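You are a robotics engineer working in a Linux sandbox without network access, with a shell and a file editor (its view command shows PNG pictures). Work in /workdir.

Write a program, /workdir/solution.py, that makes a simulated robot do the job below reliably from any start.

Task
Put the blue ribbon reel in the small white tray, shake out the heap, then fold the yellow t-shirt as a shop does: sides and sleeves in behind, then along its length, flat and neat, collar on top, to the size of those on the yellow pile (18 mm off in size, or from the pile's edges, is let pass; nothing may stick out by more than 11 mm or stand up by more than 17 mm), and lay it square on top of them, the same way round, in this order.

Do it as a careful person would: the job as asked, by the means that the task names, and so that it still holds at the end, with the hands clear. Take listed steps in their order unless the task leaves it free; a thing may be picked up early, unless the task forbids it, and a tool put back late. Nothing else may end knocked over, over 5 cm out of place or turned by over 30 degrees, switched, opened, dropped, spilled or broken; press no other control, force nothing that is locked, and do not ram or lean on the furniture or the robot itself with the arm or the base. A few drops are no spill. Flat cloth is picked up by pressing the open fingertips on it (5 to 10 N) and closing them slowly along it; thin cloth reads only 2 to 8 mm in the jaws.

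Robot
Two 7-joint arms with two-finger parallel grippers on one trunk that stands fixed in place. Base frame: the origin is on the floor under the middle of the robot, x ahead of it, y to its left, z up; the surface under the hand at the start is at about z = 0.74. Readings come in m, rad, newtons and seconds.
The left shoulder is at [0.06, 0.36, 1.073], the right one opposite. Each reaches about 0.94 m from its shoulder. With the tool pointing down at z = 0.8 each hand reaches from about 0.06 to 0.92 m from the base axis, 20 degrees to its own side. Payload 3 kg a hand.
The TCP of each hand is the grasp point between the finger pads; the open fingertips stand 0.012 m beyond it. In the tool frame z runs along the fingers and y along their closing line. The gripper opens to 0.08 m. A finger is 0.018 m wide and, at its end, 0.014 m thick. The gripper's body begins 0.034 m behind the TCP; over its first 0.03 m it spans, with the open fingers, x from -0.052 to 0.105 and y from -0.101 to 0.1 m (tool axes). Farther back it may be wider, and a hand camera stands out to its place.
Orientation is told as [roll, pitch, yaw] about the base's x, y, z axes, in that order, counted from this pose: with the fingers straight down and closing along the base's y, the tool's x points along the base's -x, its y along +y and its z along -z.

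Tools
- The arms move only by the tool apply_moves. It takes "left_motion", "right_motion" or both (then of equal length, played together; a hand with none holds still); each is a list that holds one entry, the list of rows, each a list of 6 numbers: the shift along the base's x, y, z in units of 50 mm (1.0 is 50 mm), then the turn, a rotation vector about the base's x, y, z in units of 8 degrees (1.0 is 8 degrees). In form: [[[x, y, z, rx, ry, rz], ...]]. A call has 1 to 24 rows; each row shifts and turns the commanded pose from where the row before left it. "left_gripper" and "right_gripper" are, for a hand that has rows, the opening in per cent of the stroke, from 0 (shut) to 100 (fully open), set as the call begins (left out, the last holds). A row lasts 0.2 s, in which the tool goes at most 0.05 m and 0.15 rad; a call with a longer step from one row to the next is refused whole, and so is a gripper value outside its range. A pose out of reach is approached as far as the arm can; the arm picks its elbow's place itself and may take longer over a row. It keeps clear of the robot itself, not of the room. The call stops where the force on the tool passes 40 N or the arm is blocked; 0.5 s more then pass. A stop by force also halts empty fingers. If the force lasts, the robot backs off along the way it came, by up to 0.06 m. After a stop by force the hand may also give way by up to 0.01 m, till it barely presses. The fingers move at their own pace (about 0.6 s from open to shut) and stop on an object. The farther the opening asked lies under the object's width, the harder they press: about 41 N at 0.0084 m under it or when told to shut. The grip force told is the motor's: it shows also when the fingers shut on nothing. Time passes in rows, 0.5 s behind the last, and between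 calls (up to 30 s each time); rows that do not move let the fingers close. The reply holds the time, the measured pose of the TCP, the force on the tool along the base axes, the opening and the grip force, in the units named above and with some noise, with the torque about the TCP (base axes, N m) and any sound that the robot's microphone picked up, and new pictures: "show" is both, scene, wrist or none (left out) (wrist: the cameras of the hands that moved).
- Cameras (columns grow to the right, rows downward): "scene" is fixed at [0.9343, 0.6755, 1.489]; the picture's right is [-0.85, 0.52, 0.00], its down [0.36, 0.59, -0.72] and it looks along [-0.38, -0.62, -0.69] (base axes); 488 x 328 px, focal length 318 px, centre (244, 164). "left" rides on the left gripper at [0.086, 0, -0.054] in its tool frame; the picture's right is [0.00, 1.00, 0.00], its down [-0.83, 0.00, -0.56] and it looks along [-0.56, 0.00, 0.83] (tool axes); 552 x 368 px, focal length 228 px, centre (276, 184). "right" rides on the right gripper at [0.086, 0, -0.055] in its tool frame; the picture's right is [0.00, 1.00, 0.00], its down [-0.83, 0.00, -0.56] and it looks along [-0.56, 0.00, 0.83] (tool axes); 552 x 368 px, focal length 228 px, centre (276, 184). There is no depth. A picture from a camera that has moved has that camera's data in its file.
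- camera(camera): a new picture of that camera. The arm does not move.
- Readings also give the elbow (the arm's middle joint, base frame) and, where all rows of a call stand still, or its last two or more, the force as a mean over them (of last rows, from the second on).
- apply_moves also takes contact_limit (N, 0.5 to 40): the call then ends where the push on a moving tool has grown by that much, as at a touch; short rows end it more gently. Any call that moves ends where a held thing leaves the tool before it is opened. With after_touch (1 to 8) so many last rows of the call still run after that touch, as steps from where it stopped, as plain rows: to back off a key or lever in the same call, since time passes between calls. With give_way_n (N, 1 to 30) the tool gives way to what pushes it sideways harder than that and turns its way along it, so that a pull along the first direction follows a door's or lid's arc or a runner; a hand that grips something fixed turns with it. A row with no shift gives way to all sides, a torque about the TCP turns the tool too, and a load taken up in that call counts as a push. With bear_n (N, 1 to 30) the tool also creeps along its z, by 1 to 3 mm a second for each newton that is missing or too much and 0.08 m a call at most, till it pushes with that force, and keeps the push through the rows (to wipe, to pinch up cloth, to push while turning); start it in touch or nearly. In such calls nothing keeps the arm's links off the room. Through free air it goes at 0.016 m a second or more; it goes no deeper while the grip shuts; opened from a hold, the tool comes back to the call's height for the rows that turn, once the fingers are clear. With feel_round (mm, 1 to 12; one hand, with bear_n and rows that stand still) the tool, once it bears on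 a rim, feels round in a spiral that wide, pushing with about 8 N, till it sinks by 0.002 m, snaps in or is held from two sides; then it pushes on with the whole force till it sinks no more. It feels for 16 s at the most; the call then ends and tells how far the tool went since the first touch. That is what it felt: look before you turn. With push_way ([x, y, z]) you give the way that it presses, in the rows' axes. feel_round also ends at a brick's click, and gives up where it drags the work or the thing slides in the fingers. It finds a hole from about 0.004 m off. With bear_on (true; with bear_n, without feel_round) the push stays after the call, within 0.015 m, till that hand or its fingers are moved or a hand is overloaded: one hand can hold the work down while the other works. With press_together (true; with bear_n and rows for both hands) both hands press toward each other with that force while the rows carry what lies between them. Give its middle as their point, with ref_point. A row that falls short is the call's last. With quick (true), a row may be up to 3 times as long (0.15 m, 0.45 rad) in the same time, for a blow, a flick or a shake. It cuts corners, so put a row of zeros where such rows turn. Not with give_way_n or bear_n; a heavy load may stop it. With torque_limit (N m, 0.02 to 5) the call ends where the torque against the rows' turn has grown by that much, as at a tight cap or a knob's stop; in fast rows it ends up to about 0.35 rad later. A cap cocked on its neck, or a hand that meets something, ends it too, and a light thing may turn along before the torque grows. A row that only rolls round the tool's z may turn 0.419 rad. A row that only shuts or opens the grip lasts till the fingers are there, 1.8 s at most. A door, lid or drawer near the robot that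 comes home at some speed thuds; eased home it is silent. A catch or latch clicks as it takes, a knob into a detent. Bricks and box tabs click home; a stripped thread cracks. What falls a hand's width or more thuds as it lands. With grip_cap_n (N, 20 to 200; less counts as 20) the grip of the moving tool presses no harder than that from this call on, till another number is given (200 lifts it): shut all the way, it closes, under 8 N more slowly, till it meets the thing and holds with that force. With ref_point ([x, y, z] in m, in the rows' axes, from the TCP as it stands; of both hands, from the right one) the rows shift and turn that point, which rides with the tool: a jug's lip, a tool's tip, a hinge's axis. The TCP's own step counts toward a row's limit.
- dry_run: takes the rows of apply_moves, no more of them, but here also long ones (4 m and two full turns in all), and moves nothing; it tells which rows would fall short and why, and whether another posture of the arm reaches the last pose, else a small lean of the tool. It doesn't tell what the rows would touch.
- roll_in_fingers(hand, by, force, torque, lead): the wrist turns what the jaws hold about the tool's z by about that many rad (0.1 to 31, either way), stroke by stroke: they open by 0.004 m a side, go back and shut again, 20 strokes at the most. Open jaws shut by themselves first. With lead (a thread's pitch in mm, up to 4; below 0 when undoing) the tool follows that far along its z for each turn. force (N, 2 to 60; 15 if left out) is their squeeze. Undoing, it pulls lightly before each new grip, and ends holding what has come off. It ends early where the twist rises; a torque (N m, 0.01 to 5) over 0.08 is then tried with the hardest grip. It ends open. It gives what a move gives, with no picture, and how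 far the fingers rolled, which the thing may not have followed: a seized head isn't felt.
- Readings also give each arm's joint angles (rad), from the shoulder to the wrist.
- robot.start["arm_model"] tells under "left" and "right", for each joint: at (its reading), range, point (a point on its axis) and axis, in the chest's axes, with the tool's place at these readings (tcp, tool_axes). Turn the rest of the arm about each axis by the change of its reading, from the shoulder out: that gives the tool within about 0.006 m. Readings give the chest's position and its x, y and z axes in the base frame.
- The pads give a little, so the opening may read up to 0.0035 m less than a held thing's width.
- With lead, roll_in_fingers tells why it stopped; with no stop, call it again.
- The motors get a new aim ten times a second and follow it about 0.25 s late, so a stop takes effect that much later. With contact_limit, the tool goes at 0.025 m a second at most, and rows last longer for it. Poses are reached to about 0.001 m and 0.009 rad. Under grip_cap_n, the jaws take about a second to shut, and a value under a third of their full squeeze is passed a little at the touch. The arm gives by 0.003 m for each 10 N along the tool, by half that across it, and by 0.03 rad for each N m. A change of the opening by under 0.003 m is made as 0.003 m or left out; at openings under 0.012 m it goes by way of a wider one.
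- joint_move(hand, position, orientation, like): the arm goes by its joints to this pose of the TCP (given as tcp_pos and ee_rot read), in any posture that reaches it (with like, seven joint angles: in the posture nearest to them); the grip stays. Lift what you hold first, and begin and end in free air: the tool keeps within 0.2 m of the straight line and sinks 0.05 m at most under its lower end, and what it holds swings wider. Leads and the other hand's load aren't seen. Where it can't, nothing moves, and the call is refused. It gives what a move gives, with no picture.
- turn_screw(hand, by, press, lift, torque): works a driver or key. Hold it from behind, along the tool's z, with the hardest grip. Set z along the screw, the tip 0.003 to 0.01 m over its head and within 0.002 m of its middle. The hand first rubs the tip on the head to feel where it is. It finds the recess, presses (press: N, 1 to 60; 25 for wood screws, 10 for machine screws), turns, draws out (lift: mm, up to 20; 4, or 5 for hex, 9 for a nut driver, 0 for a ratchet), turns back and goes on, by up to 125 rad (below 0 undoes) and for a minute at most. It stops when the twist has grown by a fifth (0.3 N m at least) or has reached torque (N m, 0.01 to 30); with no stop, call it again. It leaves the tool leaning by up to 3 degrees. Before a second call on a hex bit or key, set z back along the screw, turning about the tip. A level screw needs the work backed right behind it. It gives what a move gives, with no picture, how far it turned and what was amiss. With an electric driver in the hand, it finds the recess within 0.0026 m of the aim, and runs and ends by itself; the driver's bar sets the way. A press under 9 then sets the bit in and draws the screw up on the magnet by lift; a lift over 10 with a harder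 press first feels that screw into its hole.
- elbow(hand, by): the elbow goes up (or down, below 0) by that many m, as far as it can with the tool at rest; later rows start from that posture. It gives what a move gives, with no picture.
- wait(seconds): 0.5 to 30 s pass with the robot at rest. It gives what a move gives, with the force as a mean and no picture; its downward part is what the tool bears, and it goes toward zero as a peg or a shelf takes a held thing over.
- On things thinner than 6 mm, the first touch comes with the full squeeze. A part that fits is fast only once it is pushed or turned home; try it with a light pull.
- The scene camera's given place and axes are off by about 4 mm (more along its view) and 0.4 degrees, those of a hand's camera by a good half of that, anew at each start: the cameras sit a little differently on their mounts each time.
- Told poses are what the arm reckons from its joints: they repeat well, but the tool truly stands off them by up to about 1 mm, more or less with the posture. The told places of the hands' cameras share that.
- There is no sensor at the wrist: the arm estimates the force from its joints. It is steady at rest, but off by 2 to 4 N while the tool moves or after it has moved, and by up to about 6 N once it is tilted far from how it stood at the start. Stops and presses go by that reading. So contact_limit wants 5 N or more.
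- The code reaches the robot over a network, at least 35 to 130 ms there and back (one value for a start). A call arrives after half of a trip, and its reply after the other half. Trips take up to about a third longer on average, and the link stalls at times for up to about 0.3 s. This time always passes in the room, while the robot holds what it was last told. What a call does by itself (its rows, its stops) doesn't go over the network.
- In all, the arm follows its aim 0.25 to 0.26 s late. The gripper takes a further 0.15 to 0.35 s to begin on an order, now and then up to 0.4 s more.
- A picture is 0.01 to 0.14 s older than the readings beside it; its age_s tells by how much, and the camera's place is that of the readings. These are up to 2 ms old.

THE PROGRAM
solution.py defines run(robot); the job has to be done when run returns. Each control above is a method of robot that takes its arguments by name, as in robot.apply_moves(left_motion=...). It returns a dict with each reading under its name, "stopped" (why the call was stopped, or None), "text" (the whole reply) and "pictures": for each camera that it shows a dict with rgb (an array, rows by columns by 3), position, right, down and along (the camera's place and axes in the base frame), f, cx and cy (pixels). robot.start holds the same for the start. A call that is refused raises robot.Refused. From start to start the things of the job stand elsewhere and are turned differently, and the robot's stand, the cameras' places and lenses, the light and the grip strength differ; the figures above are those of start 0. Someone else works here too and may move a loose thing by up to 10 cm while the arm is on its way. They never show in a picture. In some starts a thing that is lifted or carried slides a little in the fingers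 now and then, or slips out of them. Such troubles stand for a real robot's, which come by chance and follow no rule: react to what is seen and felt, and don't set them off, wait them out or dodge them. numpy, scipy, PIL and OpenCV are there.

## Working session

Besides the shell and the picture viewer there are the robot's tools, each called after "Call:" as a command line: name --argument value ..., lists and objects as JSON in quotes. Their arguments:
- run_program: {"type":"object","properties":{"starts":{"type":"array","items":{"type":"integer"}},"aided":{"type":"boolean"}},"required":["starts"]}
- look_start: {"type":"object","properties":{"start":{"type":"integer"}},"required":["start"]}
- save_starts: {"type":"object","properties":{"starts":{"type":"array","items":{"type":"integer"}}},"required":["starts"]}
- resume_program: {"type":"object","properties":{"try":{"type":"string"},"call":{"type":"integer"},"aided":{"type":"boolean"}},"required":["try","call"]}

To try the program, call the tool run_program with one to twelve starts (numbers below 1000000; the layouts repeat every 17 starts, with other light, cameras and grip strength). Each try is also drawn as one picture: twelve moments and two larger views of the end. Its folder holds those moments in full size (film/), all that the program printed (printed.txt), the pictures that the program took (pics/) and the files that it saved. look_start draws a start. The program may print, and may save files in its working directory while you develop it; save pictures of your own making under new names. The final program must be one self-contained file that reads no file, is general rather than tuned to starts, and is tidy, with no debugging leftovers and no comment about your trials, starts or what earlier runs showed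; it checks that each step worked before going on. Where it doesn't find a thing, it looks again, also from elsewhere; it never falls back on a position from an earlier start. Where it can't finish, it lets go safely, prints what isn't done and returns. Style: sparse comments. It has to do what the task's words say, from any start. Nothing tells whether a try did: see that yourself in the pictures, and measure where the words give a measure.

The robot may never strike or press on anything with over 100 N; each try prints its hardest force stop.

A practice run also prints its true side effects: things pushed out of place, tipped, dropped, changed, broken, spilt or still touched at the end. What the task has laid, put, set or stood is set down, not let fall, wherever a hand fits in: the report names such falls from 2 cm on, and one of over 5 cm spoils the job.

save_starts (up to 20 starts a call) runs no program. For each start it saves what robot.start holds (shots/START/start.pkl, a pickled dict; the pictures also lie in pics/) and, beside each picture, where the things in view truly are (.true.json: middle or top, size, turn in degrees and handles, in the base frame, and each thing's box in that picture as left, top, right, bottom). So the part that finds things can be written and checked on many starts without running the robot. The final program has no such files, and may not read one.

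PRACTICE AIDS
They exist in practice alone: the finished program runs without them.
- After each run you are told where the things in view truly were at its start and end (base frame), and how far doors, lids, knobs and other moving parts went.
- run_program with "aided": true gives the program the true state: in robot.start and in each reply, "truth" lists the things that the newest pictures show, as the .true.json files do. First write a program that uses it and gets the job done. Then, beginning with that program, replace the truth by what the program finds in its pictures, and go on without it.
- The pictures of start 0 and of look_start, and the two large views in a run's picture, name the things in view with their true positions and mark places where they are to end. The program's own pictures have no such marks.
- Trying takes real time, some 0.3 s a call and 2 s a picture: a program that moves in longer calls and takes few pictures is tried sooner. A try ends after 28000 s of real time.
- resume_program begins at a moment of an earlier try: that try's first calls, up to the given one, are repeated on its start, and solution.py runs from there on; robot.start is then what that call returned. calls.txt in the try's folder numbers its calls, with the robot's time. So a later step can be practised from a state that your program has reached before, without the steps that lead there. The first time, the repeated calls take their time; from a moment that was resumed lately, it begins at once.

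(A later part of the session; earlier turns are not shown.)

View /tmp/a.png

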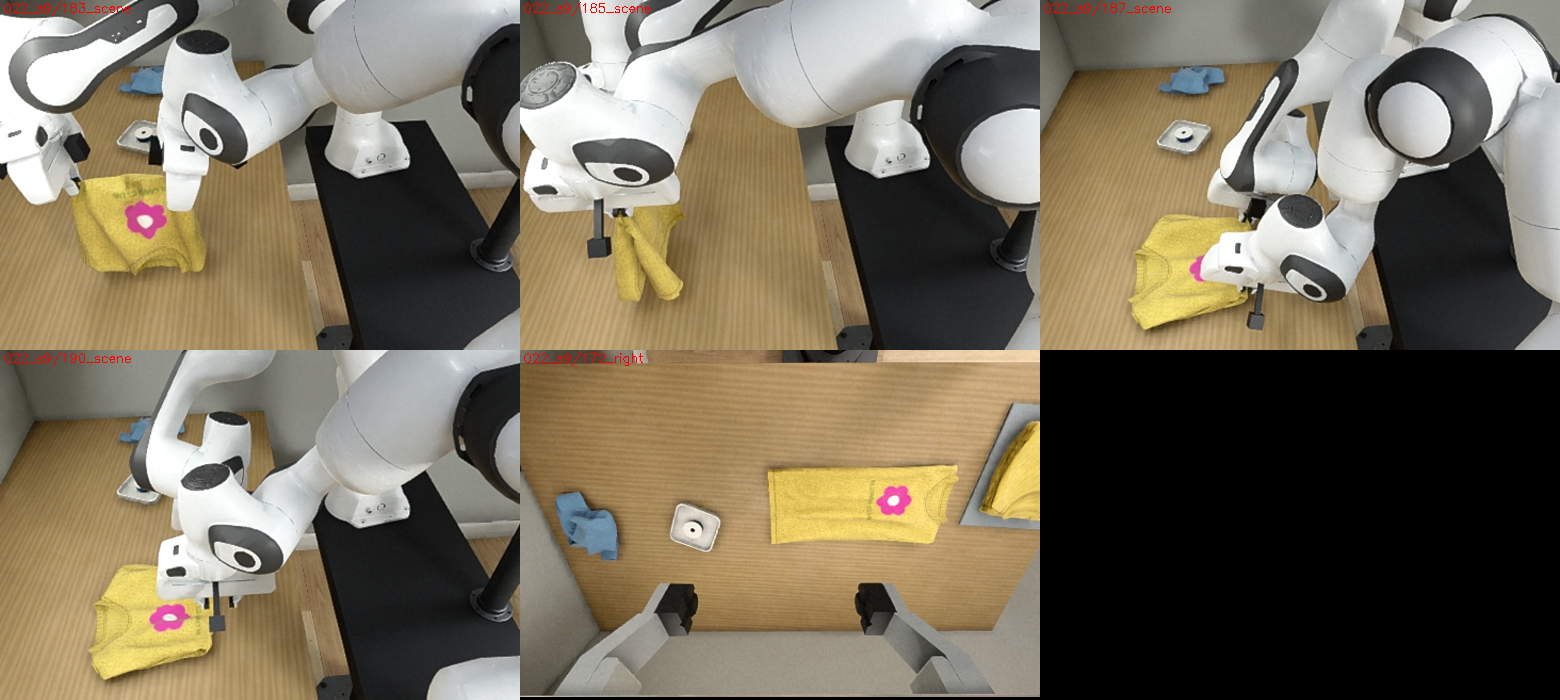

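```bash
cd /workdir && ls -la . src dev && wc -l src/* dev/*.py && cat src/a_motion.py
```

```text
.:
total 76
drwxr-xr-x  8 agent agent  4096 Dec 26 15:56 .
drwxr-xr-x 22 root  root   4096 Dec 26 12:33 ..
drwxr-xr-x  2 agent agent  4096 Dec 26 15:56 dev
drwxr-xr-x  2 agent agent  4096 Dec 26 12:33 pics
drwxr-xr-x 49 agent agent  4096 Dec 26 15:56 runs
drwxr-xr-x 19 agent agent  4096 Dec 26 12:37 shots
-rw-r--r--  1 agent agent 43509 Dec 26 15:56 solution.py
drwxr-xr-x  2 agent agent  4096 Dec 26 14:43 src
drwxr-xr-x  3 agent agent  4096 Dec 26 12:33 start0

dev:
total 96
drwxr-xr-x 2 agent agent 4096 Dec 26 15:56 .
drwxr-xr-x 8 agent agent 4096 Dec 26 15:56 ..
-rwxr-xr-x 1 agent agent  124 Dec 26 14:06 build.sh
-rw-r--r-- 1 agent agent 1961 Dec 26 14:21 e12.py
-rw-r--r-- 1 agent agent  491 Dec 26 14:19 e14.py
-rw-r--r-- 1 agent agent 2024 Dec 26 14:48 e16.py
-rw-r--r-- 1 agent agent 1125 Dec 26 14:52 e17.py
-rw-r--r-- 1 agent agent 1977 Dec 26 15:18 e18.py
-rw-r--r-- 1 agent agent 2057 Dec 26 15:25 e19.py
-rw-r--r-- 1 agent agent 1864 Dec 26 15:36 e20.py
-rw-r--r-- 1 agent agent 1874 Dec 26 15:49 e21.py
-rw-r--r-- 1 agent agent 2020 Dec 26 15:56 e22.py
-rw-r--r-- 1 agent agent 2382 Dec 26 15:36 hook.py
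-rw-r--r-- 1 agent agent 2070 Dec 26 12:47 kin.py
-rw-r--r-- 1 agent agent 5301 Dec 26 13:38 lib0.py
-rw-r--r-- 1 agent agent  805 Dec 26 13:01 mont.py
-rw-r--r-- 1 agent agent 1442 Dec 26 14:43 off.py
-rw-r--r-- 1 agent agent  982 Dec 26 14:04 t_survey.py
-rw-r--r-- 1 agent agent  451 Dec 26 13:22 top.py
-rw-r--r-- 1 agent agent 1383 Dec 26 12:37 util.py
-rw-r--r-- 1 agent agent 4182 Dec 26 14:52 x1.py
-rw-r--r-- 1 agent agent 3652 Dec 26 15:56 x2.py

src:
total 44
drwxr-xr-x 2 agent agent  4096 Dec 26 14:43 .
drwxr-xr-x 8 agent agent  4096 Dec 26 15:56 ..
-rw-r--r-- 1 agent agent  7192 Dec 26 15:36 a_motion.py
-rw-r--r-- 1 agent agent  6898 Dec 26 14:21 b_vision.py
-rw-r--r-- 1 agent agent  3941 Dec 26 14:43 c_cloth.py
-rw-r--r-- 1 agent agent 13242 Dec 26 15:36 d_job.py
  185 src/a_motion.py
  165 src/b_vision.py
   81 src/c_cloth.py
  262 src/d_job.py
   36 dev/e12.py
    9 dev/e14.py
   34 dev/e16.py
   21 dev/e17.py
   35 dev/e18.py
   37 dev/e19.py
   30 dev/e20.py
   28 dev/e21.py
   29 dev/e22.py
   33 dev/hook.py
   39 dev/kin.py
   96 dev/lib0.py
   13 dev/mont.py
   22 dev/off.py
   13 dev/t_survey.py
    7 dev/top.py
   26 dev/util.py
   93 dev/x1.py
   78 dev/x2.py
 1372 total
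"""Put the reel in the tray, shake out the yellow t-shirt, fold it and lay it on the pile."""
from collections import namedtuple

import cv2
import numpy as np
from scipy.spatial import cKDTree
from scipy.spatial.transform import Rotation

HANDS = ("left", "right")
SIDE = {"left": 1, "right": -1}
TABLE = 0.74
TIP = 0.012
UP = np.array([0.0, 0.0, 1.0])
STILL = np.zeros(6)


class Trouble(Exception):
    """A step did not work out."""


def other(hand):
    return "left" if hand == "right" else "right"


def hand_on(side):
    return "left" if side > 0 else "right"


def heading(degrees):
    return np.array([np.cos(np.radians(degrees)), np.sin(np.radians(degrees))])


def bearing(vector):
    return float(np.degrees(np.arctan2(vector[1], vector[0])))


def unit(vector):
    return np.asarray(vector, float) / max(np.linalg.norm(vector), 1e-9)


def wrap(degrees, period=360):
    return (degrees + period / 2) % period - period / 2


def at(point, z):
    return np.array([point[0], point[1], z])


def turned(yaw=0.0, lean=0.0, towards=None):
    """Tool turned by yaw, its fingers leaning towards a bearing (by default that of the yaw)."""
    way = heading(yaw if towards is None else towards)
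    tilt = Rotation.from_rotvec(np.radians(lean) * np.array([way[1], -way[0], 0]))
    return tilt * Rotation.from_euler("z", yaw, degrees=True)


def from_shoulder(hand, point):
    return np.asarray(point) - np.array([0.06, 0.36 * SIDE[hand], 1.073])[:len(point)]


def strain(hand, point, rotation):
    """How far the arm is stretched in a pose; 1 is its comfortable limit."""
    axis = rotation.apply(-UP)
    wrist = from_shoulder(hand, point) - 0.21 * axis
    axial = wrist @ axis
    return np.hypot(axial, np.linalg.norm(wrist - axial * axis) - 0.088) / 0.70


def reaching(hand, point, yaw, most=60):
    """Pose at a point, leaning outwards no more than the reach calls for."""
    out = bearing(from_shoulder(hand, point))
    for lean in range(0, most + 1, 2):
        rotation = turned(yaw, lean, out)
        if strain(hand, point, rotation) < 0.98:
            break
    return np.asarray(point, float), rotation


def level(hand, point, yaw):
    """Pose at a point with both fingertips at one height, leaning only as the reach calls for."""
    leans = sorted(range(-34, 19, 2), key=abs)
    costs = [max(strain(hand, point, turned(yaw, lean)), 0.98) + 2e-4 * abs(lean) for lean in leans]
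    return np.asarray(point, float), turned(yaw, leans[int(np.argmin(costs))])


class Arms:
    """Moves, grips and pictures, told in base coordinates."""

    def __init__(self, robot):
        self.robot = robot
        self.state = robot.wait(seconds=0.5)

    def position(self, hand):
        return np.array(self.state[hand + "_tcp_pos"])

    def rotation(self, hand):
        return Rotation.from_euler("xyz", self.state[hand + "_ee_rot"])

    def gap(self, hand):
        return self.state[hand + "_finger_gap"]

    def picture(self, camera):
        return self.robot.camera(camera=camera)["pictures"][camera]

    def play(self, rows, grip=None, **options):
        """Run rows (m, rad) for one or both hands; returns why they were stopped, if they were."""
        for first in range(0, max(map(len, rows.values())), 24):
            call = dict(options)
            for hand, steps in rows.items():
                steps = np.array(steps[first:first + 24]) / ([0.05] * 3 + [np.radians(8)] * 3)
                call[hand + "_motion"] = [steps.tolist()]
                if grip is not None:
                    call[hand + "_gripper"] = float(grip)
            try:
                self.state = self.robot.apply_moves(**call)
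            except self.robot.Refused as refusal:
                raise Trouble(f"a move was refused: {refusal}")
            if self.state["stopped"]:
                return self.state["stopped"]
        return None

    def rows_through(self, ways, step):
        now = {hand: (self.position(hand), self.rotation(hand)) for hand in ways}
        rows = {hand: [] for hand in ways}
        for index in range(max(map(len, ways.values()))):
            legs = {}
            for hand, way in ways.items():
                point, rotation = way[min(index, len(way) - 1)]
                rotation = now[hand][1] if rotation is None else rotation
                legs[hand] = np.r_[point - now[hand][0], (rotation * now[hand][1].inv()).as_rotvec()]
                now[hand] = np.asarray(point, float), rotation
            count = max(max(np.linalg.norm(leg[:3]) / step, np.linalg.norm(leg[3:]) / 0.14)
                        for leg in legs.values())
            count = max(1, int(np.ceil(count)))
            for hand, leg in legs.items():
                rows[hand] += [leg / count] * count
        return rows, now

    def move(self, ways, grip=None, step=0.047):
        """Go through poses, {hand: [(point, rotation or None), ...]}, and check the arrival."""
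        rows, goals = self.rows_through(ways, step)
        stopped = self.play(rows, grip)
        if stopped:
            raise Trouble(f"a move was stopped: {stopped}")
        for hand, (point, rotation) in goals.items():
            off = np.linalg.norm(point - self.position(hand))
            if off > 0.015 or (rotation * self.rotation(hand).inv()).magnitude() > 0.2:
                raise Trouble(f"the {hand} hand did not arrive")

    def grip(self, hands, opening, rows=4, **options):
        return self.play({hand: [STILL] * rows for hand in hands}, opening, **options)

    def rise(self, hands, z, grip=None):
        low = [hand for hand in hands if self.position(hand)[2] < z - 0.01]
        if low:
            self.move({hand: [(at(self.position(hand), z), None)] for hand in low}, grip)

    def right_elbows(self):
        """Bring elbows that have wandered sideways back over their arms."""
        for hand in HANDS:
            out = heading(bearing(from_shoulder(hand, self.position(hand))) + 90)
            if abs(from_shoulder(hand, self.state[hand + "_elbow"])[:2] @ out) > 0.06:
                self.state = self.robot.elbow(hand=hand, by=0.3)

    def pinch(self, poses, opening, clear=0.012):
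        """Press the open fingertips on the cloth and close them along it."""
        def above(point, rotation, height):
            axis = rotation.apply(UP)
            return at(point, TABLE + TIP) + axis * height / axis[2], rotation

        self.move({hand: [above(*pose, 0.11), above(*pose, clear)]
                   for hand, pose in poses.items()}, opening)
        self.play({hand: [STILL] * int(1 + clear / 0.003) for hand in poses}, bear_n=7)
        if any(self.state[hand + "_ft_force"][2] < 2 for hand in poses):
            self.play({hand: [STILL] * 3 for hand in poses}, bear_n=7)
        self.grip(poses, 0, bear_n=7)
        if not self.holding(poses):
            raise Trouble("a pinch came up empty")

    def holding(self, hands):
        return all(0.0008 < self.gap(hand) < 0.04 for hand in hands)

    def shake(self, hands, times=2):
        swing = np.array([0.05, 0, 0.075, 0, 0, 0])
        rows = [-swing, STILL, swing, STILL] * times + [STILL] * 2
        self.play({hand: rows for hand in hands}, quick=True)
```

```bash
cd /workdir && cat src/b_vision.py src/c_cloth.py
```

```text
CELL = 0.002
ORIGIN = np.array([0.1, -1.2])
SHAPE = (560, 1020)
GRID = ORIGIN + CELL * np.stack(np.indices(SHAPE), -1)
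MAT_SIZE = np.array([0.30, 0.25])
PILE_TOP = TABLE + 0.049
REEL_HEIGHT = 0.022

Box = namedtuple("Box", "centre yaw size")


def cells(points):
    """Base points as (column, row) of the map."""
    return ((np.asarray(points) - ORIGIN) / CELL)[..., ::-1]


def places(columns_rows):
    return ORIGIN + CELL * np.asarray(columns_rows, float)[..., ::-1]


def disc(radius):
    size = 2 * int(round(radius / CELL)) + 1
    return cv2.getStructuringElement(cv2.MORPH_ELLIPSE, (size, size))


def grown(mask, by):
    change = cv2.dilate if by > 0 else cv2.erode
    return change(mask.astype("u1"), disc(abs(by))) > 0


def painted(polygon):
    mask = np.zeros(SHAPE, "u1")
    cv2.fillPoly(mask, [np.round(cells(polygon) * 8).astype("i4")], 1, shift=3)
    return mask > 0


def axes(yaw):
    return np.array([heading(yaw), heading(yaw + 90)])


def corners(box, margin=0.0):
    signs = np.array([[1, 1], [-1, 1], [-1, -1], [1, -1]])
    return box.centre + (signs * (np.asarray(box.size) / 2 + margin)) @ axes(box.yaw)


def outlines(mask, least=0.0):
    """Outlines of a mask's patches in base coordinates, the largest first."""
    found = cv2.findContours(mask.astype("u1"), cv2.RETR_EXTERNAL, cv2.CHAIN_APPROX_NONE)[0]
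    found = [line for line in found if cv2.contourArea(line) * CELL ** 2 > least]
    return [places(line[:, 0]) for line in sorted(found, key=cv2.contourArea, reverse=True)]


def enclosing(points, near_yaw=0.0):
    """The least rectangle round the points, its yaw within 45 degrees of the one given."""
    yaw = cv2.minAreaRect(np.asarray(points, "f4"))[2]
    yaw = near_yaw + wrap(yaw - near_yaw, 90)
    local = points @ axes(yaw).T
    low, high = local.min(0), local.max(0)
    return Box((low + high) / 2 @ axes(yaw), yaw, high - low)


class Map:
    """A wrist picture as it falls on a level plane, sorted by colour."""

    def __init__(self, picture, z, held=False):
        offset = np.dstack([GRID, np.full(SHAPE, z)]) - picture["position"]
        depth = np.maximum(offset @ picture["along"], 1e-6)
        right, down = offset @ picture["right"] / depth, offset @ picture["down"] / depth
        column = picture["cx"] + picture["f"] * right - 0.5
        row = picture["cy"] + picture["f"] * down - 0.5
        height, width = picture["rgb"].shape[:2]
        fingers = down > 0.07 if held else (down > 0.24) & (np.abs(right) > 0.27)
        self.seen = (column > 1) & (column < width - 2) & (row > 1) & (row < height - 2) & ~fingers
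        smooth = cv2.GaussianBlur(picture["rgb"].astype("f4"), (0, 0), 0.7)
        self.rgb = cv2.remap(smooth, column.astype("f4"), row.astype("f4"), cv2.INTER_LINEAR)
        self.log = np.log(self.rgb + 4)
        self.warm = self.log[..., 1] - self.log[..., 2]
        self.green = self.log[..., 1] - self.log[..., 0]
        self.yellowness = np.minimum(self.warm + 2 * self.green, self.warm - 0.2)
        self.yellow = self.seen & (self.yellowness > 0.21)
        self.pink = self.seen & (self.warm < 0) & (self.green < -0.45)
        self.grey = self.seen & (np.abs(self.warm) < 0.25) & (np.abs(self.green) < 0.17)
        self.light = self.rgb.min(2)


def agreed(maps, test):
    """Where every map that sees a place passes the test."""
    passed = [test(view) | ~view.seen for view in maps]
    return np.all(passed, 0) & np.any([view.seen for view in maps], 0)


def find_pile(picture):
    """The mat, the top shirt on it (yaw towards its collar) and how sure that is; or None."""
    low, high = Map(picture, TABLE + 0.008), Map(picture, PILE_TOP - 0.004)
    best = None
    for line in outlines(low.yellow | low.pink, 0.025):
        patch = painted(cv2.convexHull(line.astype("f4"))[:, 0])
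        ring = grown(patch, 0.012) & ~grown(patch, 0.004)
        share = low.grey[ring].mean()
        if share > 0.35 and (best is None or share > best[0]):
            best = share, patch
    if best is None:
        return None
    patch = best[1]
    whole = grown(patch, 0.005) | (low.grey & grown(patch, 0.06))
    line = outlines(grown(grown(whole, -0.005), 0.005))[0]
    mat = enclosing(line)
    if mat.size[1] > mat.size[0]:
        mat = enclosing(line, mat.yaw + 90)
    tops = outlines((high.yellow | high.pink) & painted(corners(mat, 0.01)), 0.02)
    if not tops:
        return None
    top = enclosing(tops[0], mat.yaw)
    flower = high.pink & painted(corners(top))
    if flower.any() and (GRID[flower].mean(0) - top.centre) @ heading(top.yaw) > 0:
        top = top._replace(yaw=wrap(top.yaw + 180))
    return mat._replace(yaw=wrap(mat.yaw, 180)), top


def find_edge(maps, axis, span, stretch):
    """The first clear line across an axis on the way through span, seen along stretch."""
    index = np.arange(*np.round((np.array(span) - ORIGIN[axis]) / CELL).astype(int),
                      1 if span[1] > span[0] else -1)
    first, last = np.round((np.array(stretch) - ORIGIN[1 - axis]) / CELL).astype(int)
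    hits = looks = 0
    for view in maps:
        log, seen = np.moveaxis(view.log, axis, 0), np.moveaxis(view.seen, axis, 0)
        log = cv2.blur(np.ascontiguousarray(log), (9, 3))
        change = (log[index + 4] - log[index - 4])[:, first:last]
        valid = (seen[index + 5] & seen[index - 5])[:, first:last]
        size = np.abs(change[..., 1] - change[..., 2]) + 0.5 * np.abs(change[..., 1])
        hits = hits + (np.minimum(size / 0.12, 1) * valid).sum(1)
        looks = looks + valid.sum(1)
    score = hits / np.maximum(looks, 60)
    if score.max() < 0.5:
        return None
    start = int(np.argmax(score > 0.85 * score.max()))
    return ORIGIN[axis] + CELL * index[start + int(np.argmax(score[start:start + 8]))]


def find_reel(picture, z, region):
    """Middle of the white flange with its dark bore, and how clearly it shows."""
    view = Map(picture, z)
    light = cv2.blur(view.light, (3, 3))
    flange = np.full(SHAPE, 255, "f4")
    for angle in range(0, 360, 30):
        shift = np.round(0.016 * heading(angle) / CELL).astype(int)
        flange = np.minimum(flange, np.roll(light * view.seen, shift, (0, 1)))
    score = np.where(region & view.seen, (flange - light) / np.percentile(light[view.seen], 99.9), 0)
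    best = np.unravel_index(np.argmax(score), SHAPE)
    return GRID[best], score[best]


def find_tray(picture, region, held=False):
    view = Map(picture, TABLE + 0.016, held)
    white = view.grey & region
    found = []
    for line in outlines(grown(grown(white, 0.006), -0.006), 0.007):
        box = enclosing(line)
        inside = painted(corners(box, -0.01))
        if np.abs(box.size - 0.12).max() < 0.025 and view.seen[painted(corners(box))].mean() > 0.9:
            found.append((np.median(view.light[inside]), box))
    return max(found, key=lambda item: item[0])[1] if found else None


def tips(mask, radius=0.05):
    """The outline of a patch, and for each of its points how little cloth lies round it."""
    line = outlines(mask)[0]
    kernel = disc(radius).astype("f4")
    cover = cv2.filter2D(mask.astype("f4"), -1, kernel / kernel.sum())
    columns, rows = np.round(cells(line)).astype(int).T
    return line, 1 - cover[rows, columns]


def inside_tip(mask, point, radius=0.04):
    """Where to pinch the corner of the cloth that lies at a point of its outline."""
    cloth = GRID[mask]
    return cloth[np.linalg.norm(cloth - point, axis=1) < radius].mean(0)


def farthest(line, direction):
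    return line[np.argmax(line @ unit(direction))]


# Half the outline of the flat shirt: from its middle towards the collar, and sideways.
LENGTH = 0.475
HALF_SHIRT = np.array([[0.225, 0.0], [0.2375, 0.055], [0.196, 0.155], [0.108, 0.263], [0.035, 0.21],
                       [0.05, 0.173], [-0.2375, 0.168], [-0.2375, 0.0]])
SHIRT = np.vstack([HALF_SHIRT, HALF_SHIRT[-2:0:-1] * [1, -1]])
CUFF, HEM = HALF_SHIRT[3], HALF_SHIRT[6]

Lie = namedtuple("Lie", "centre yaw match overlap")


def along(polygon, step):
    """Evenly spaced points round a polygon and its outward normals there."""
    closed = np.vstack([polygon, polygon[:1]])
    run = np.r_[0, np.cumsum(np.linalg.norm(np.diff(closed, axis=0), axis=1))]
    points = np.column_stack([np.interp(np.arange(0, run[-1], step), run, closed[:, k]) for k in (0, 1)])
    reach = max(1, int(round(0.008 / step)))
    tangents = np.roll(points, -reach, 0) - np.roll(points, reach, 0)
    normals = tangents[:, ::-1] * [1, -1] / np.maximum(np.linalg.norm(tangents, axis=1), 1e-9)[:, None]
    return points, normals * np.sign(np.sum(normals * (points - points.mean(0))))


def placed(lie, points):
    return lie.centre + np.asarray(points) @ axes(lie.yaw)


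def settle(shape, line, centre, yaw):
    """Draw a shape's outline onto the matching stretches of a seen outline."""
    own, own_normals = along(shape, 0.006)
    seen, normals = along(line, 0.003)
    tree = cKDTree(np.hstack([seen, 0.025 * normals]))
    for limit in (0.03, 0.03, 0.02, 0.02, 0.015, 0.015, 0.012, 0.012):
        points, outward = centre + own @ axes(yaw), own_normals @ axes(yaw)
        distance, index = tree.query(np.hstack([points, 0.025 * outward]))
        weight = np.clip(1 - (distance / limit) ** 2, 0, 1)
        arm = points - centre
        slopes = np.column_stack([outward, arm[:, 0] * outward[:, 1] - arm[:, 1] * outward[:, 0]])
        errors = np.sum((seen[index] - points) * outward, axis=1)
        normal = (slopes.T * weight) @ slopes + np.diag([0.5, 0.5, 0.01])
        change = np.linalg.solve(normal, (slopes.T * weight) @ errors)
        centre, yaw = centre + change[:2], yaw + np.degrees(change[2])
    return centre, wrap(yaw), np.mean(distance < 0.018)


def fit_shirt(mask, shape=SHIRT):
    """The way a flat shirt would lie to match most of the patch's outline."""
    line, coarse, size = outlines(mask)[0], 3 * CELL, 60
    small = np.pad(cv2.resize(mask[:558].astype("f4"), None, fx=1 / 3, fy=1 / 3, interpolation=cv2.INTER_AREA), size)
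    trials = []
    for yaw in range(0, 360, 6):
        flat = np.zeros((2 * size + 1,) * 2, "u1")
        cv2.fillPoly(flat, [np.round(shape @ axes(yaw) / coarse + size)[:, ::-1].astype("i4")], 1)
        flat = flat.astype("f4")
        score = cv2.matchTemplate(small, 1.06 * flat - cv2.GaussianBlur(flat, (0, 0), 3), cv2.TM_CCORR)
        trials.append((score.max(), yaw, ORIGIN + CELL + coarse * np.array(np.unravel_index(score.argmax(), score.shape))))
    lies = []
    for _, yaw, centre in sorted(trials, key=lambda trial: -trial[0])[:10]:
        centre, yaw, match = settle(shape, line, centre, yaw)
        flat = painted(centre + shape @ axes(yaw))
        lies.append(Lie(centre, yaw, match, (flat & mask).sum() / (flat | mask).sum()))
    return max(lies, key=lambda lie: lie.match + lie.overlap)
```

```bash
cd /workdir && cat src/d_job.py
```

```text
class Job:
    def __init__(self, robot):
        self.arms = Arms(robot)
        self.near = self.left = self.mat = self.pile = self.tray = None
        self.home = self.zone = None

    def views(self, y, spread=0.2, x=None):
        """Pictures from both hands, held side by side high over the table."""
        x = max(0.45, self.near + 0.17) if x is None else x
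        self.arms.rise(HANDS, 0.88, 100)
        self.arms.move({hand: [(np.array([x, y + spread * SIDE[hand], 1.22]), turned(0, -10))]
                        for hand in HANDS}, 100)
        self.arms.right_elbows()
        return [self.arms.picture(hand) for hand in HANDS]

    def on_table(self):
        x, y = GRID[..., 0], GRID[..., 1]
        return (x > self.near - 0.03) & (x < self.near + 0.75) & (y < self.left + 0.03)

    def survey(self):
        for x, y in ((0.45, 0), (0.5, -0.15), (0.4, 0.15)):
            pictures = self.views(y, 0.28, x)
            piles = [found for found in map(find_pile, pictures) if found]
            if not piles:
                continue
            self.mat, self.pile = min(piles, key=lambda found: np.abs(found[0].size - MAT_SIZE).sum())
            maps = [Map(picture, TABLE) for picture in pictures]
            x, y = self.mat.centre
            self.left = find_edge(maps, 1, (y + 0.17, 0.8), (x - 0.15, x + 0.5))
            self.near = self.left and find_edge(maps, 0, (x, 0.15), (-0.6, self.left))
            if self.near:
                return pictures
        raise Trouble("the pile and the table's edges were not found")

    def hover(self, hand, point, z, yaw=0.0):
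        """Picture with the hand's camera about over a point, at height z."""
        rotation = turned(yaw, -10)
        self.arms.rise([hand], 0.9)
        self.arms.move({hand: [(at(point + 0.02 * heading(yaw), z - 0.07), rotation)]})
        return self.arms.picture(hand)

    def park(self, hand):
        self.arms.rise([hand], 0.9)
        self.arms.move({hand: [(np.array([0.42, 0.5 * SIDE[hand], 1.08]), turned())]})

    def reel_in(self, picture, region):
        """Where the reel stands, on the pile or on the table; None if it is not seen."""
        on_pile = painted(corners(self.pile, 0.005))
        found = [(find_reel(picture, z + REEL_HEIGHT, region & part), z)
                 for z, part in ((PILE_TOP, on_pile), (TABLE, ~grown(on_pile, 0.02)))]
        (point, score), z = max(found, key=lambda item: item[0][1])
        return at(point, z) if score > 0.35 else None

    def look_for_tray(self, pictures):
        region = self.on_table() & ~painted(corners(self.mat, 0.02))
        for y in (None, -0.35, 0.0):
            if y is not None:
                pictures = self.views(y, 0.25)
            for picture in pictures[::-1]:
                self.tray = find_tray(picture, region) or self.tray
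                if self.tray:
                    return
        raise Trouble("the tray was not found")

    def pick_reel(self, hand, reel, lean):
        arms = self.arms
        for height in (0.13, 0.05, 0.05, 0.05):
            rotation = turned(bearing(from_shoulder(hand, reel)), lean)
            arms.move({hand: [(reel + rotation.apply(UP) * height + 0.015 * UP, rotation)]}, 100)
            seen = self.reel_in(arms.picture(hand), np.linalg.norm(GRID - reel[:2], axis=2) < 0.16)
            if seen is None:
                raise Trouble("the reel was lost from sight")
            moved, reel = np.linalg.norm(seen - reel), seen
            if height < 0.1 and moved < 0.01:
                break
        arms.move({hand: [(reel + rotation.apply(UP) * height + 0.015 * UP, rotation)
                          for height in (0.03, 0)]}, step=0.025)
        arms.grip([hand], 0)
        if not 0.035 < arms.gap(hand) < 0.056:
            raise Trouble("the reel is not in the hand")

    def put_reel(self, hand, lean):
        arms = self.arms
        arms.rise([hand], 0.9)
        for _ in range(4):
            goal = at(self.tray.centre, TABLE + 0.019)
            rotation = turned(bearing(from_shoulder(hand, goal)), lean)
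            arms.move({hand: [(goal + rotation.apply(UP) * 0.14, rotation)]})
            self.tray = find_tray(arms.picture(hand), np.linalg.norm(GRID - goal[:2], axis=2) < 0.25,
                                  held=True) or self.tray
            goal = at(self.tray.centre, goal[2])
            arms.move({hand: [(goal + rotation.apply(UP) * 0.05, rotation)]})
            view = Map(arms.picture(hand), TABLE + 0.016, held=True)
            if view.grey[view.seen & painted(corners(self.tray, -0.012))].mean() > 0.8:
                break
        else:
            raise Trouble("the tray was lost from sight")
        arms.move({hand: [(goal + 0.012 * UP, rotation)]}, step=0.025)
        arms.play({hand: [np.r_[-0.004 * UP, 0, 0, 0]] * 5}, contact_limit=5)
        arms.grip([hand], 80)
        arms.move({hand: [(goal + rotation.apply(UP) * 0.16, rotation)]})

    def reel_in_tray(self, picture):
        return find_reel(picture, TABLE + 0.004 + REEL_HEIGHT, painted(corners(self.tray, -0.02)))[1] > 0.35

    def move_reel(self, pictures):
        hand = "right"
        for _ in range(5):
            self.look_for_tray(pictures)
            if any(map(self.reel_in_tray, pictures)):
                return
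            found = [self.reel_in(picture, self.on_table()) for picture in pictures]
            reel = next((point for point in found if point is not None), None)
            try:
                if reel is None:
                    raise Trouble("the reel was not found")
                goal = at(self.tray.centre, TABLE + 0.02)
                out = bearing(from_shoulder(hand, goal))
                lean = next((lean for lean in range(0, 18, 2) if strain(hand, goal, turned(out, lean)) < 0.97), 18)
                self.park(other(hand))
                self.pick_reel(hand, reel, lean)
                self.put_reel(hand, lean)
                if self.reel_in_tray(self.arms.picture(hand)):
                    return
            except Trouble as trouble:
                print("Trying the reel again:", trouble)
            pictures = self.views(-0.1, 0.28)
        raise Trouble("the reel is not in the tray")

    def shirt_in(self, pictures):
        """The loose shirt's patch on the table, and its print."""
        maps = [Map(picture, TABLE + 0.004) for picture in pictures]
        pile = np.zeros(SHAPE, bool)
        for picture in pictures:
            eye, top = picture["position"], corners(self.pile, 0.014)
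            shadow = eye[:2] + (top - eye[:2]) * (eye[2] - TABLE) / (eye[2] - PILE_TOP)
            pile |= painted(cv2.convexHull(np.vstack([top, shadow]).astype("f4"))[:, 0])
        cloth = agreed(maps, lambda view: view.yellow | view.pink) & ~pile
        lines = outlines(grown(grown(grown(cloth, 0.004), -0.008), 0.004), 0.008)
        if not lines:
            raise Trouble("the shirt was not found")
        mask = painted(lines[0])
        return mask, agreed(maps, lambda view: view.pink) & mask

    def plan_room(self):
        """Where the mat is to stand while the shirt is spread, and the middle of the room this gives."""
        half = np.ptp(corners(self.mat)[:, 1]) / 2
        y, tray = self.mat.centre[1], self.tray.centre[1] + 0.1
        to_left = np.clip(-0.04 + 0.3 + half, y, self.left - 0.1)
        to_right = np.clip(-0.3 - half, tray + half, y)
        plans = []
        for stand, low, high in ((to_left, tray, to_left - half), (to_right, to_right + half, self.left)):
            room = min(0.3, (high - low) / 2)
            middle = np.clip(0, low + room, high - room)
            plans.append((abs(middle) + 5 * (0.3 - room), stand, middle))
        return min(plans)[1:]

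    def look_at_pile(self, hand):
        found = find_pile(self.hover(hand, self.mat.centre, 1.15))
        if not found:
            raise Trouble("the pile was lost from sight")
        self.mat, self.pile = found

    def push_mat(self, hand, centre, yaw):
        """Slide the mat sideways with two fingertips on its edge."""
        arms, side = self.arms, np.sign(centre[1] - self.mat.centre[1])
        way = unit(centre - self.mat.centre)

        def pose(centre, yaw, back, z):
            inward = side * heading(yaw + 90)
            point = centre - way * (MAT_SIZE[1] / 2 + 0.0115 + back) / (way @ inward)
            return at(point, z), turned(yaw - 90 * SIDE[hand], 12, bearing(inward))

        start = self.mat.centre, self.mat.yaw
        arms.move({hand: [pose(*start, 0.025, 0.88), pose(*start, 0.02, TABLE + 0.025)]}, 100)
        z = TABLE + 0.0148
        arms.move({hand: [pose(*start, 0.018, z), pose(*start, -0.005, z)]}, step=0.008)
        arms.move({hand: [pose(centre, yaw, 0, z)]}, step=0.02)
        arms.move({hand: [pose(centre, yaw, 0.02, z + 0.005), pose(centre, yaw, 0.03, 0.9)]})
        shift = centre - self.mat.centre
        self.mat = self.mat._replace(centre=centre)
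        self.pile = self.pile._replace(centre=self.pile.centre + shift)

    def lift_heap(self, mask):
        arms, hand = self.arms, "left"
        line, sharp = tips(mask)
        cost = [strain(hand, at(point, TABLE), turned(0, 0)) for point in line]
        usable = (line[:, 1] < self.left - 0.04) & (line[:, 0] > self.near + 0.03)
        usable &= line[:, 0] < line[:, 0].mean()
        tip = line[np.argmax(sharp + usable - 3 * np.maximum(np.array(cost) - 1.03, 0))]
        spot = inside_tip(mask, tip)
        arms.pinch({hand: level(hand, at(spot, TABLE), bearing(from_shoulder(hand, spot)))}, 70, clear=0.03)
        hold = np.array([self.near + 0.2, min(spot[1], 0.4), 1.38])
        arms.move({hand: [reaching(hand, at(spot, 0.9), 0), reaching(hand, at(hold, 1.15), 0),
                          reaching(hand, hold, 0)]})
        arms.shake([hand], 3)

    def trail(self, hand):
        """Lay the shirt, hanging from one hand, out in a line."""
        side = SIDE[hand]
        first = np.array([self.near + 0.04, self.zone - 0.24 * side, 1.33])
        last = np.array([min(self.near + 0.42, 0.72), self.zone + 0.24 * side, TABLE + 0.035])
        yaw = -38 * side
        self.arms.move({hand: [reaching(hand, first, yaw)]})
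        self.arms.move({hand: [reaching(hand, first + (last - first) * part, yaw)
                               for part in (0.33, 0.67, 1)]}, step=0.035)
        self.arms.grip([hand], 70)
        return unit((first - last)[:2])

    def pinch_pair(self, first, second, opening):
        """Pinch two points, each with the hand that suits it, closing across the line between them."""
        choices = []
        for spots in ((first, second), (second, first)):
            angle = wrap(bearing(spots[0] - spots[1]) - 90)
            poses = {hand: level(hand, at(spot, TABLE + TIP), angle - 90 * SIDE[hand])
                     for hand, spot in zip(HANDS, spots)}
            worst = max(strain(hand, *pose) for hand, pose in poses.items())
            if abs(angle) < 115:
                choices.append((max(worst, 0.95) + abs(angle) / 2000, angle, poses))
        _, angle, poses = min(choices, key=lambda choice: choice[0])
        self.arms.move({hand: [(at(point, 0.98), rotation)] for hand, (point, rotation) in poses.items()}, opening)
        self.arms.pinch(poses, opening, clear=0.02)
        return poses

    def pair(self, middle, width, angle=0.0):
        return {hand: reaching(hand, middle + at(heading(angle + 90), 0) * SIDE[hand] * width / 2,
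                               angle - 90 * SIDE[hand]) for hand in HANDS}

    def move_pair(self, stations, step=0.047):
        self.arms.move({hand: [station[hand] for station in stations] for hand in HANDS}, step=step)
        if not self.arms.holding(HANDS):
            raise Trouble("the shirt slipped out of a hand")

    def span(self):
        left, right = self.arms.position("left"), self.arms.position("right")
        return (left + right) / 2, np.linalg.norm(left - right), wrap(bearing(left - right) - 90)

    def hang(self, stretch):
        """Lift the shirt by both hands, draw it taut and shake it out."""
        middle, width, angle = self.span()
        width -= 0.01
        top = np.array([self.near + 0.14, self.zone, 1.27])
        self.move_pair([self.pair(at(middle + (top - middle) * part, z), width, angle * (1 - part))
                        for part, z in ((0, 0.88), (0.3, 1.02), (0.65, 1.15), (1, top[2]))])
        if stretch:
            count = int(np.clip((0.62 - width) / 0.02, 1, 20))
            rows = [np.array([0, 0.02, 0, 0, 0, 0])] * count
            self.arms.play({"left": rows}, contact_limit=7)
            width = self.span()[1] - 0.02
            self.move_pair([self.pair(top, width)])
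        self.arms.shake(HANDS)
        return width

    def lay(self, width, far, drop=0.5):
        first = np.array([max(0.27, far - drop - 0.03), self.zone, TABLE + drop + 0.02])
        last = np.array([far, self.zone, TABLE + 0.035])
        self.move_pair([self.pair(first, width)])
        self.move_pair([self.pair(first + (last - first) * part, width) for part in (0.33, 0.67, 1)], 0.04)
        self.arms.grip(HANDS, 60)
        self.arms.move({hand: [(self.arms.position(hand) + [0.015, 0, 0.05], None)] for hand in HANDS})
```

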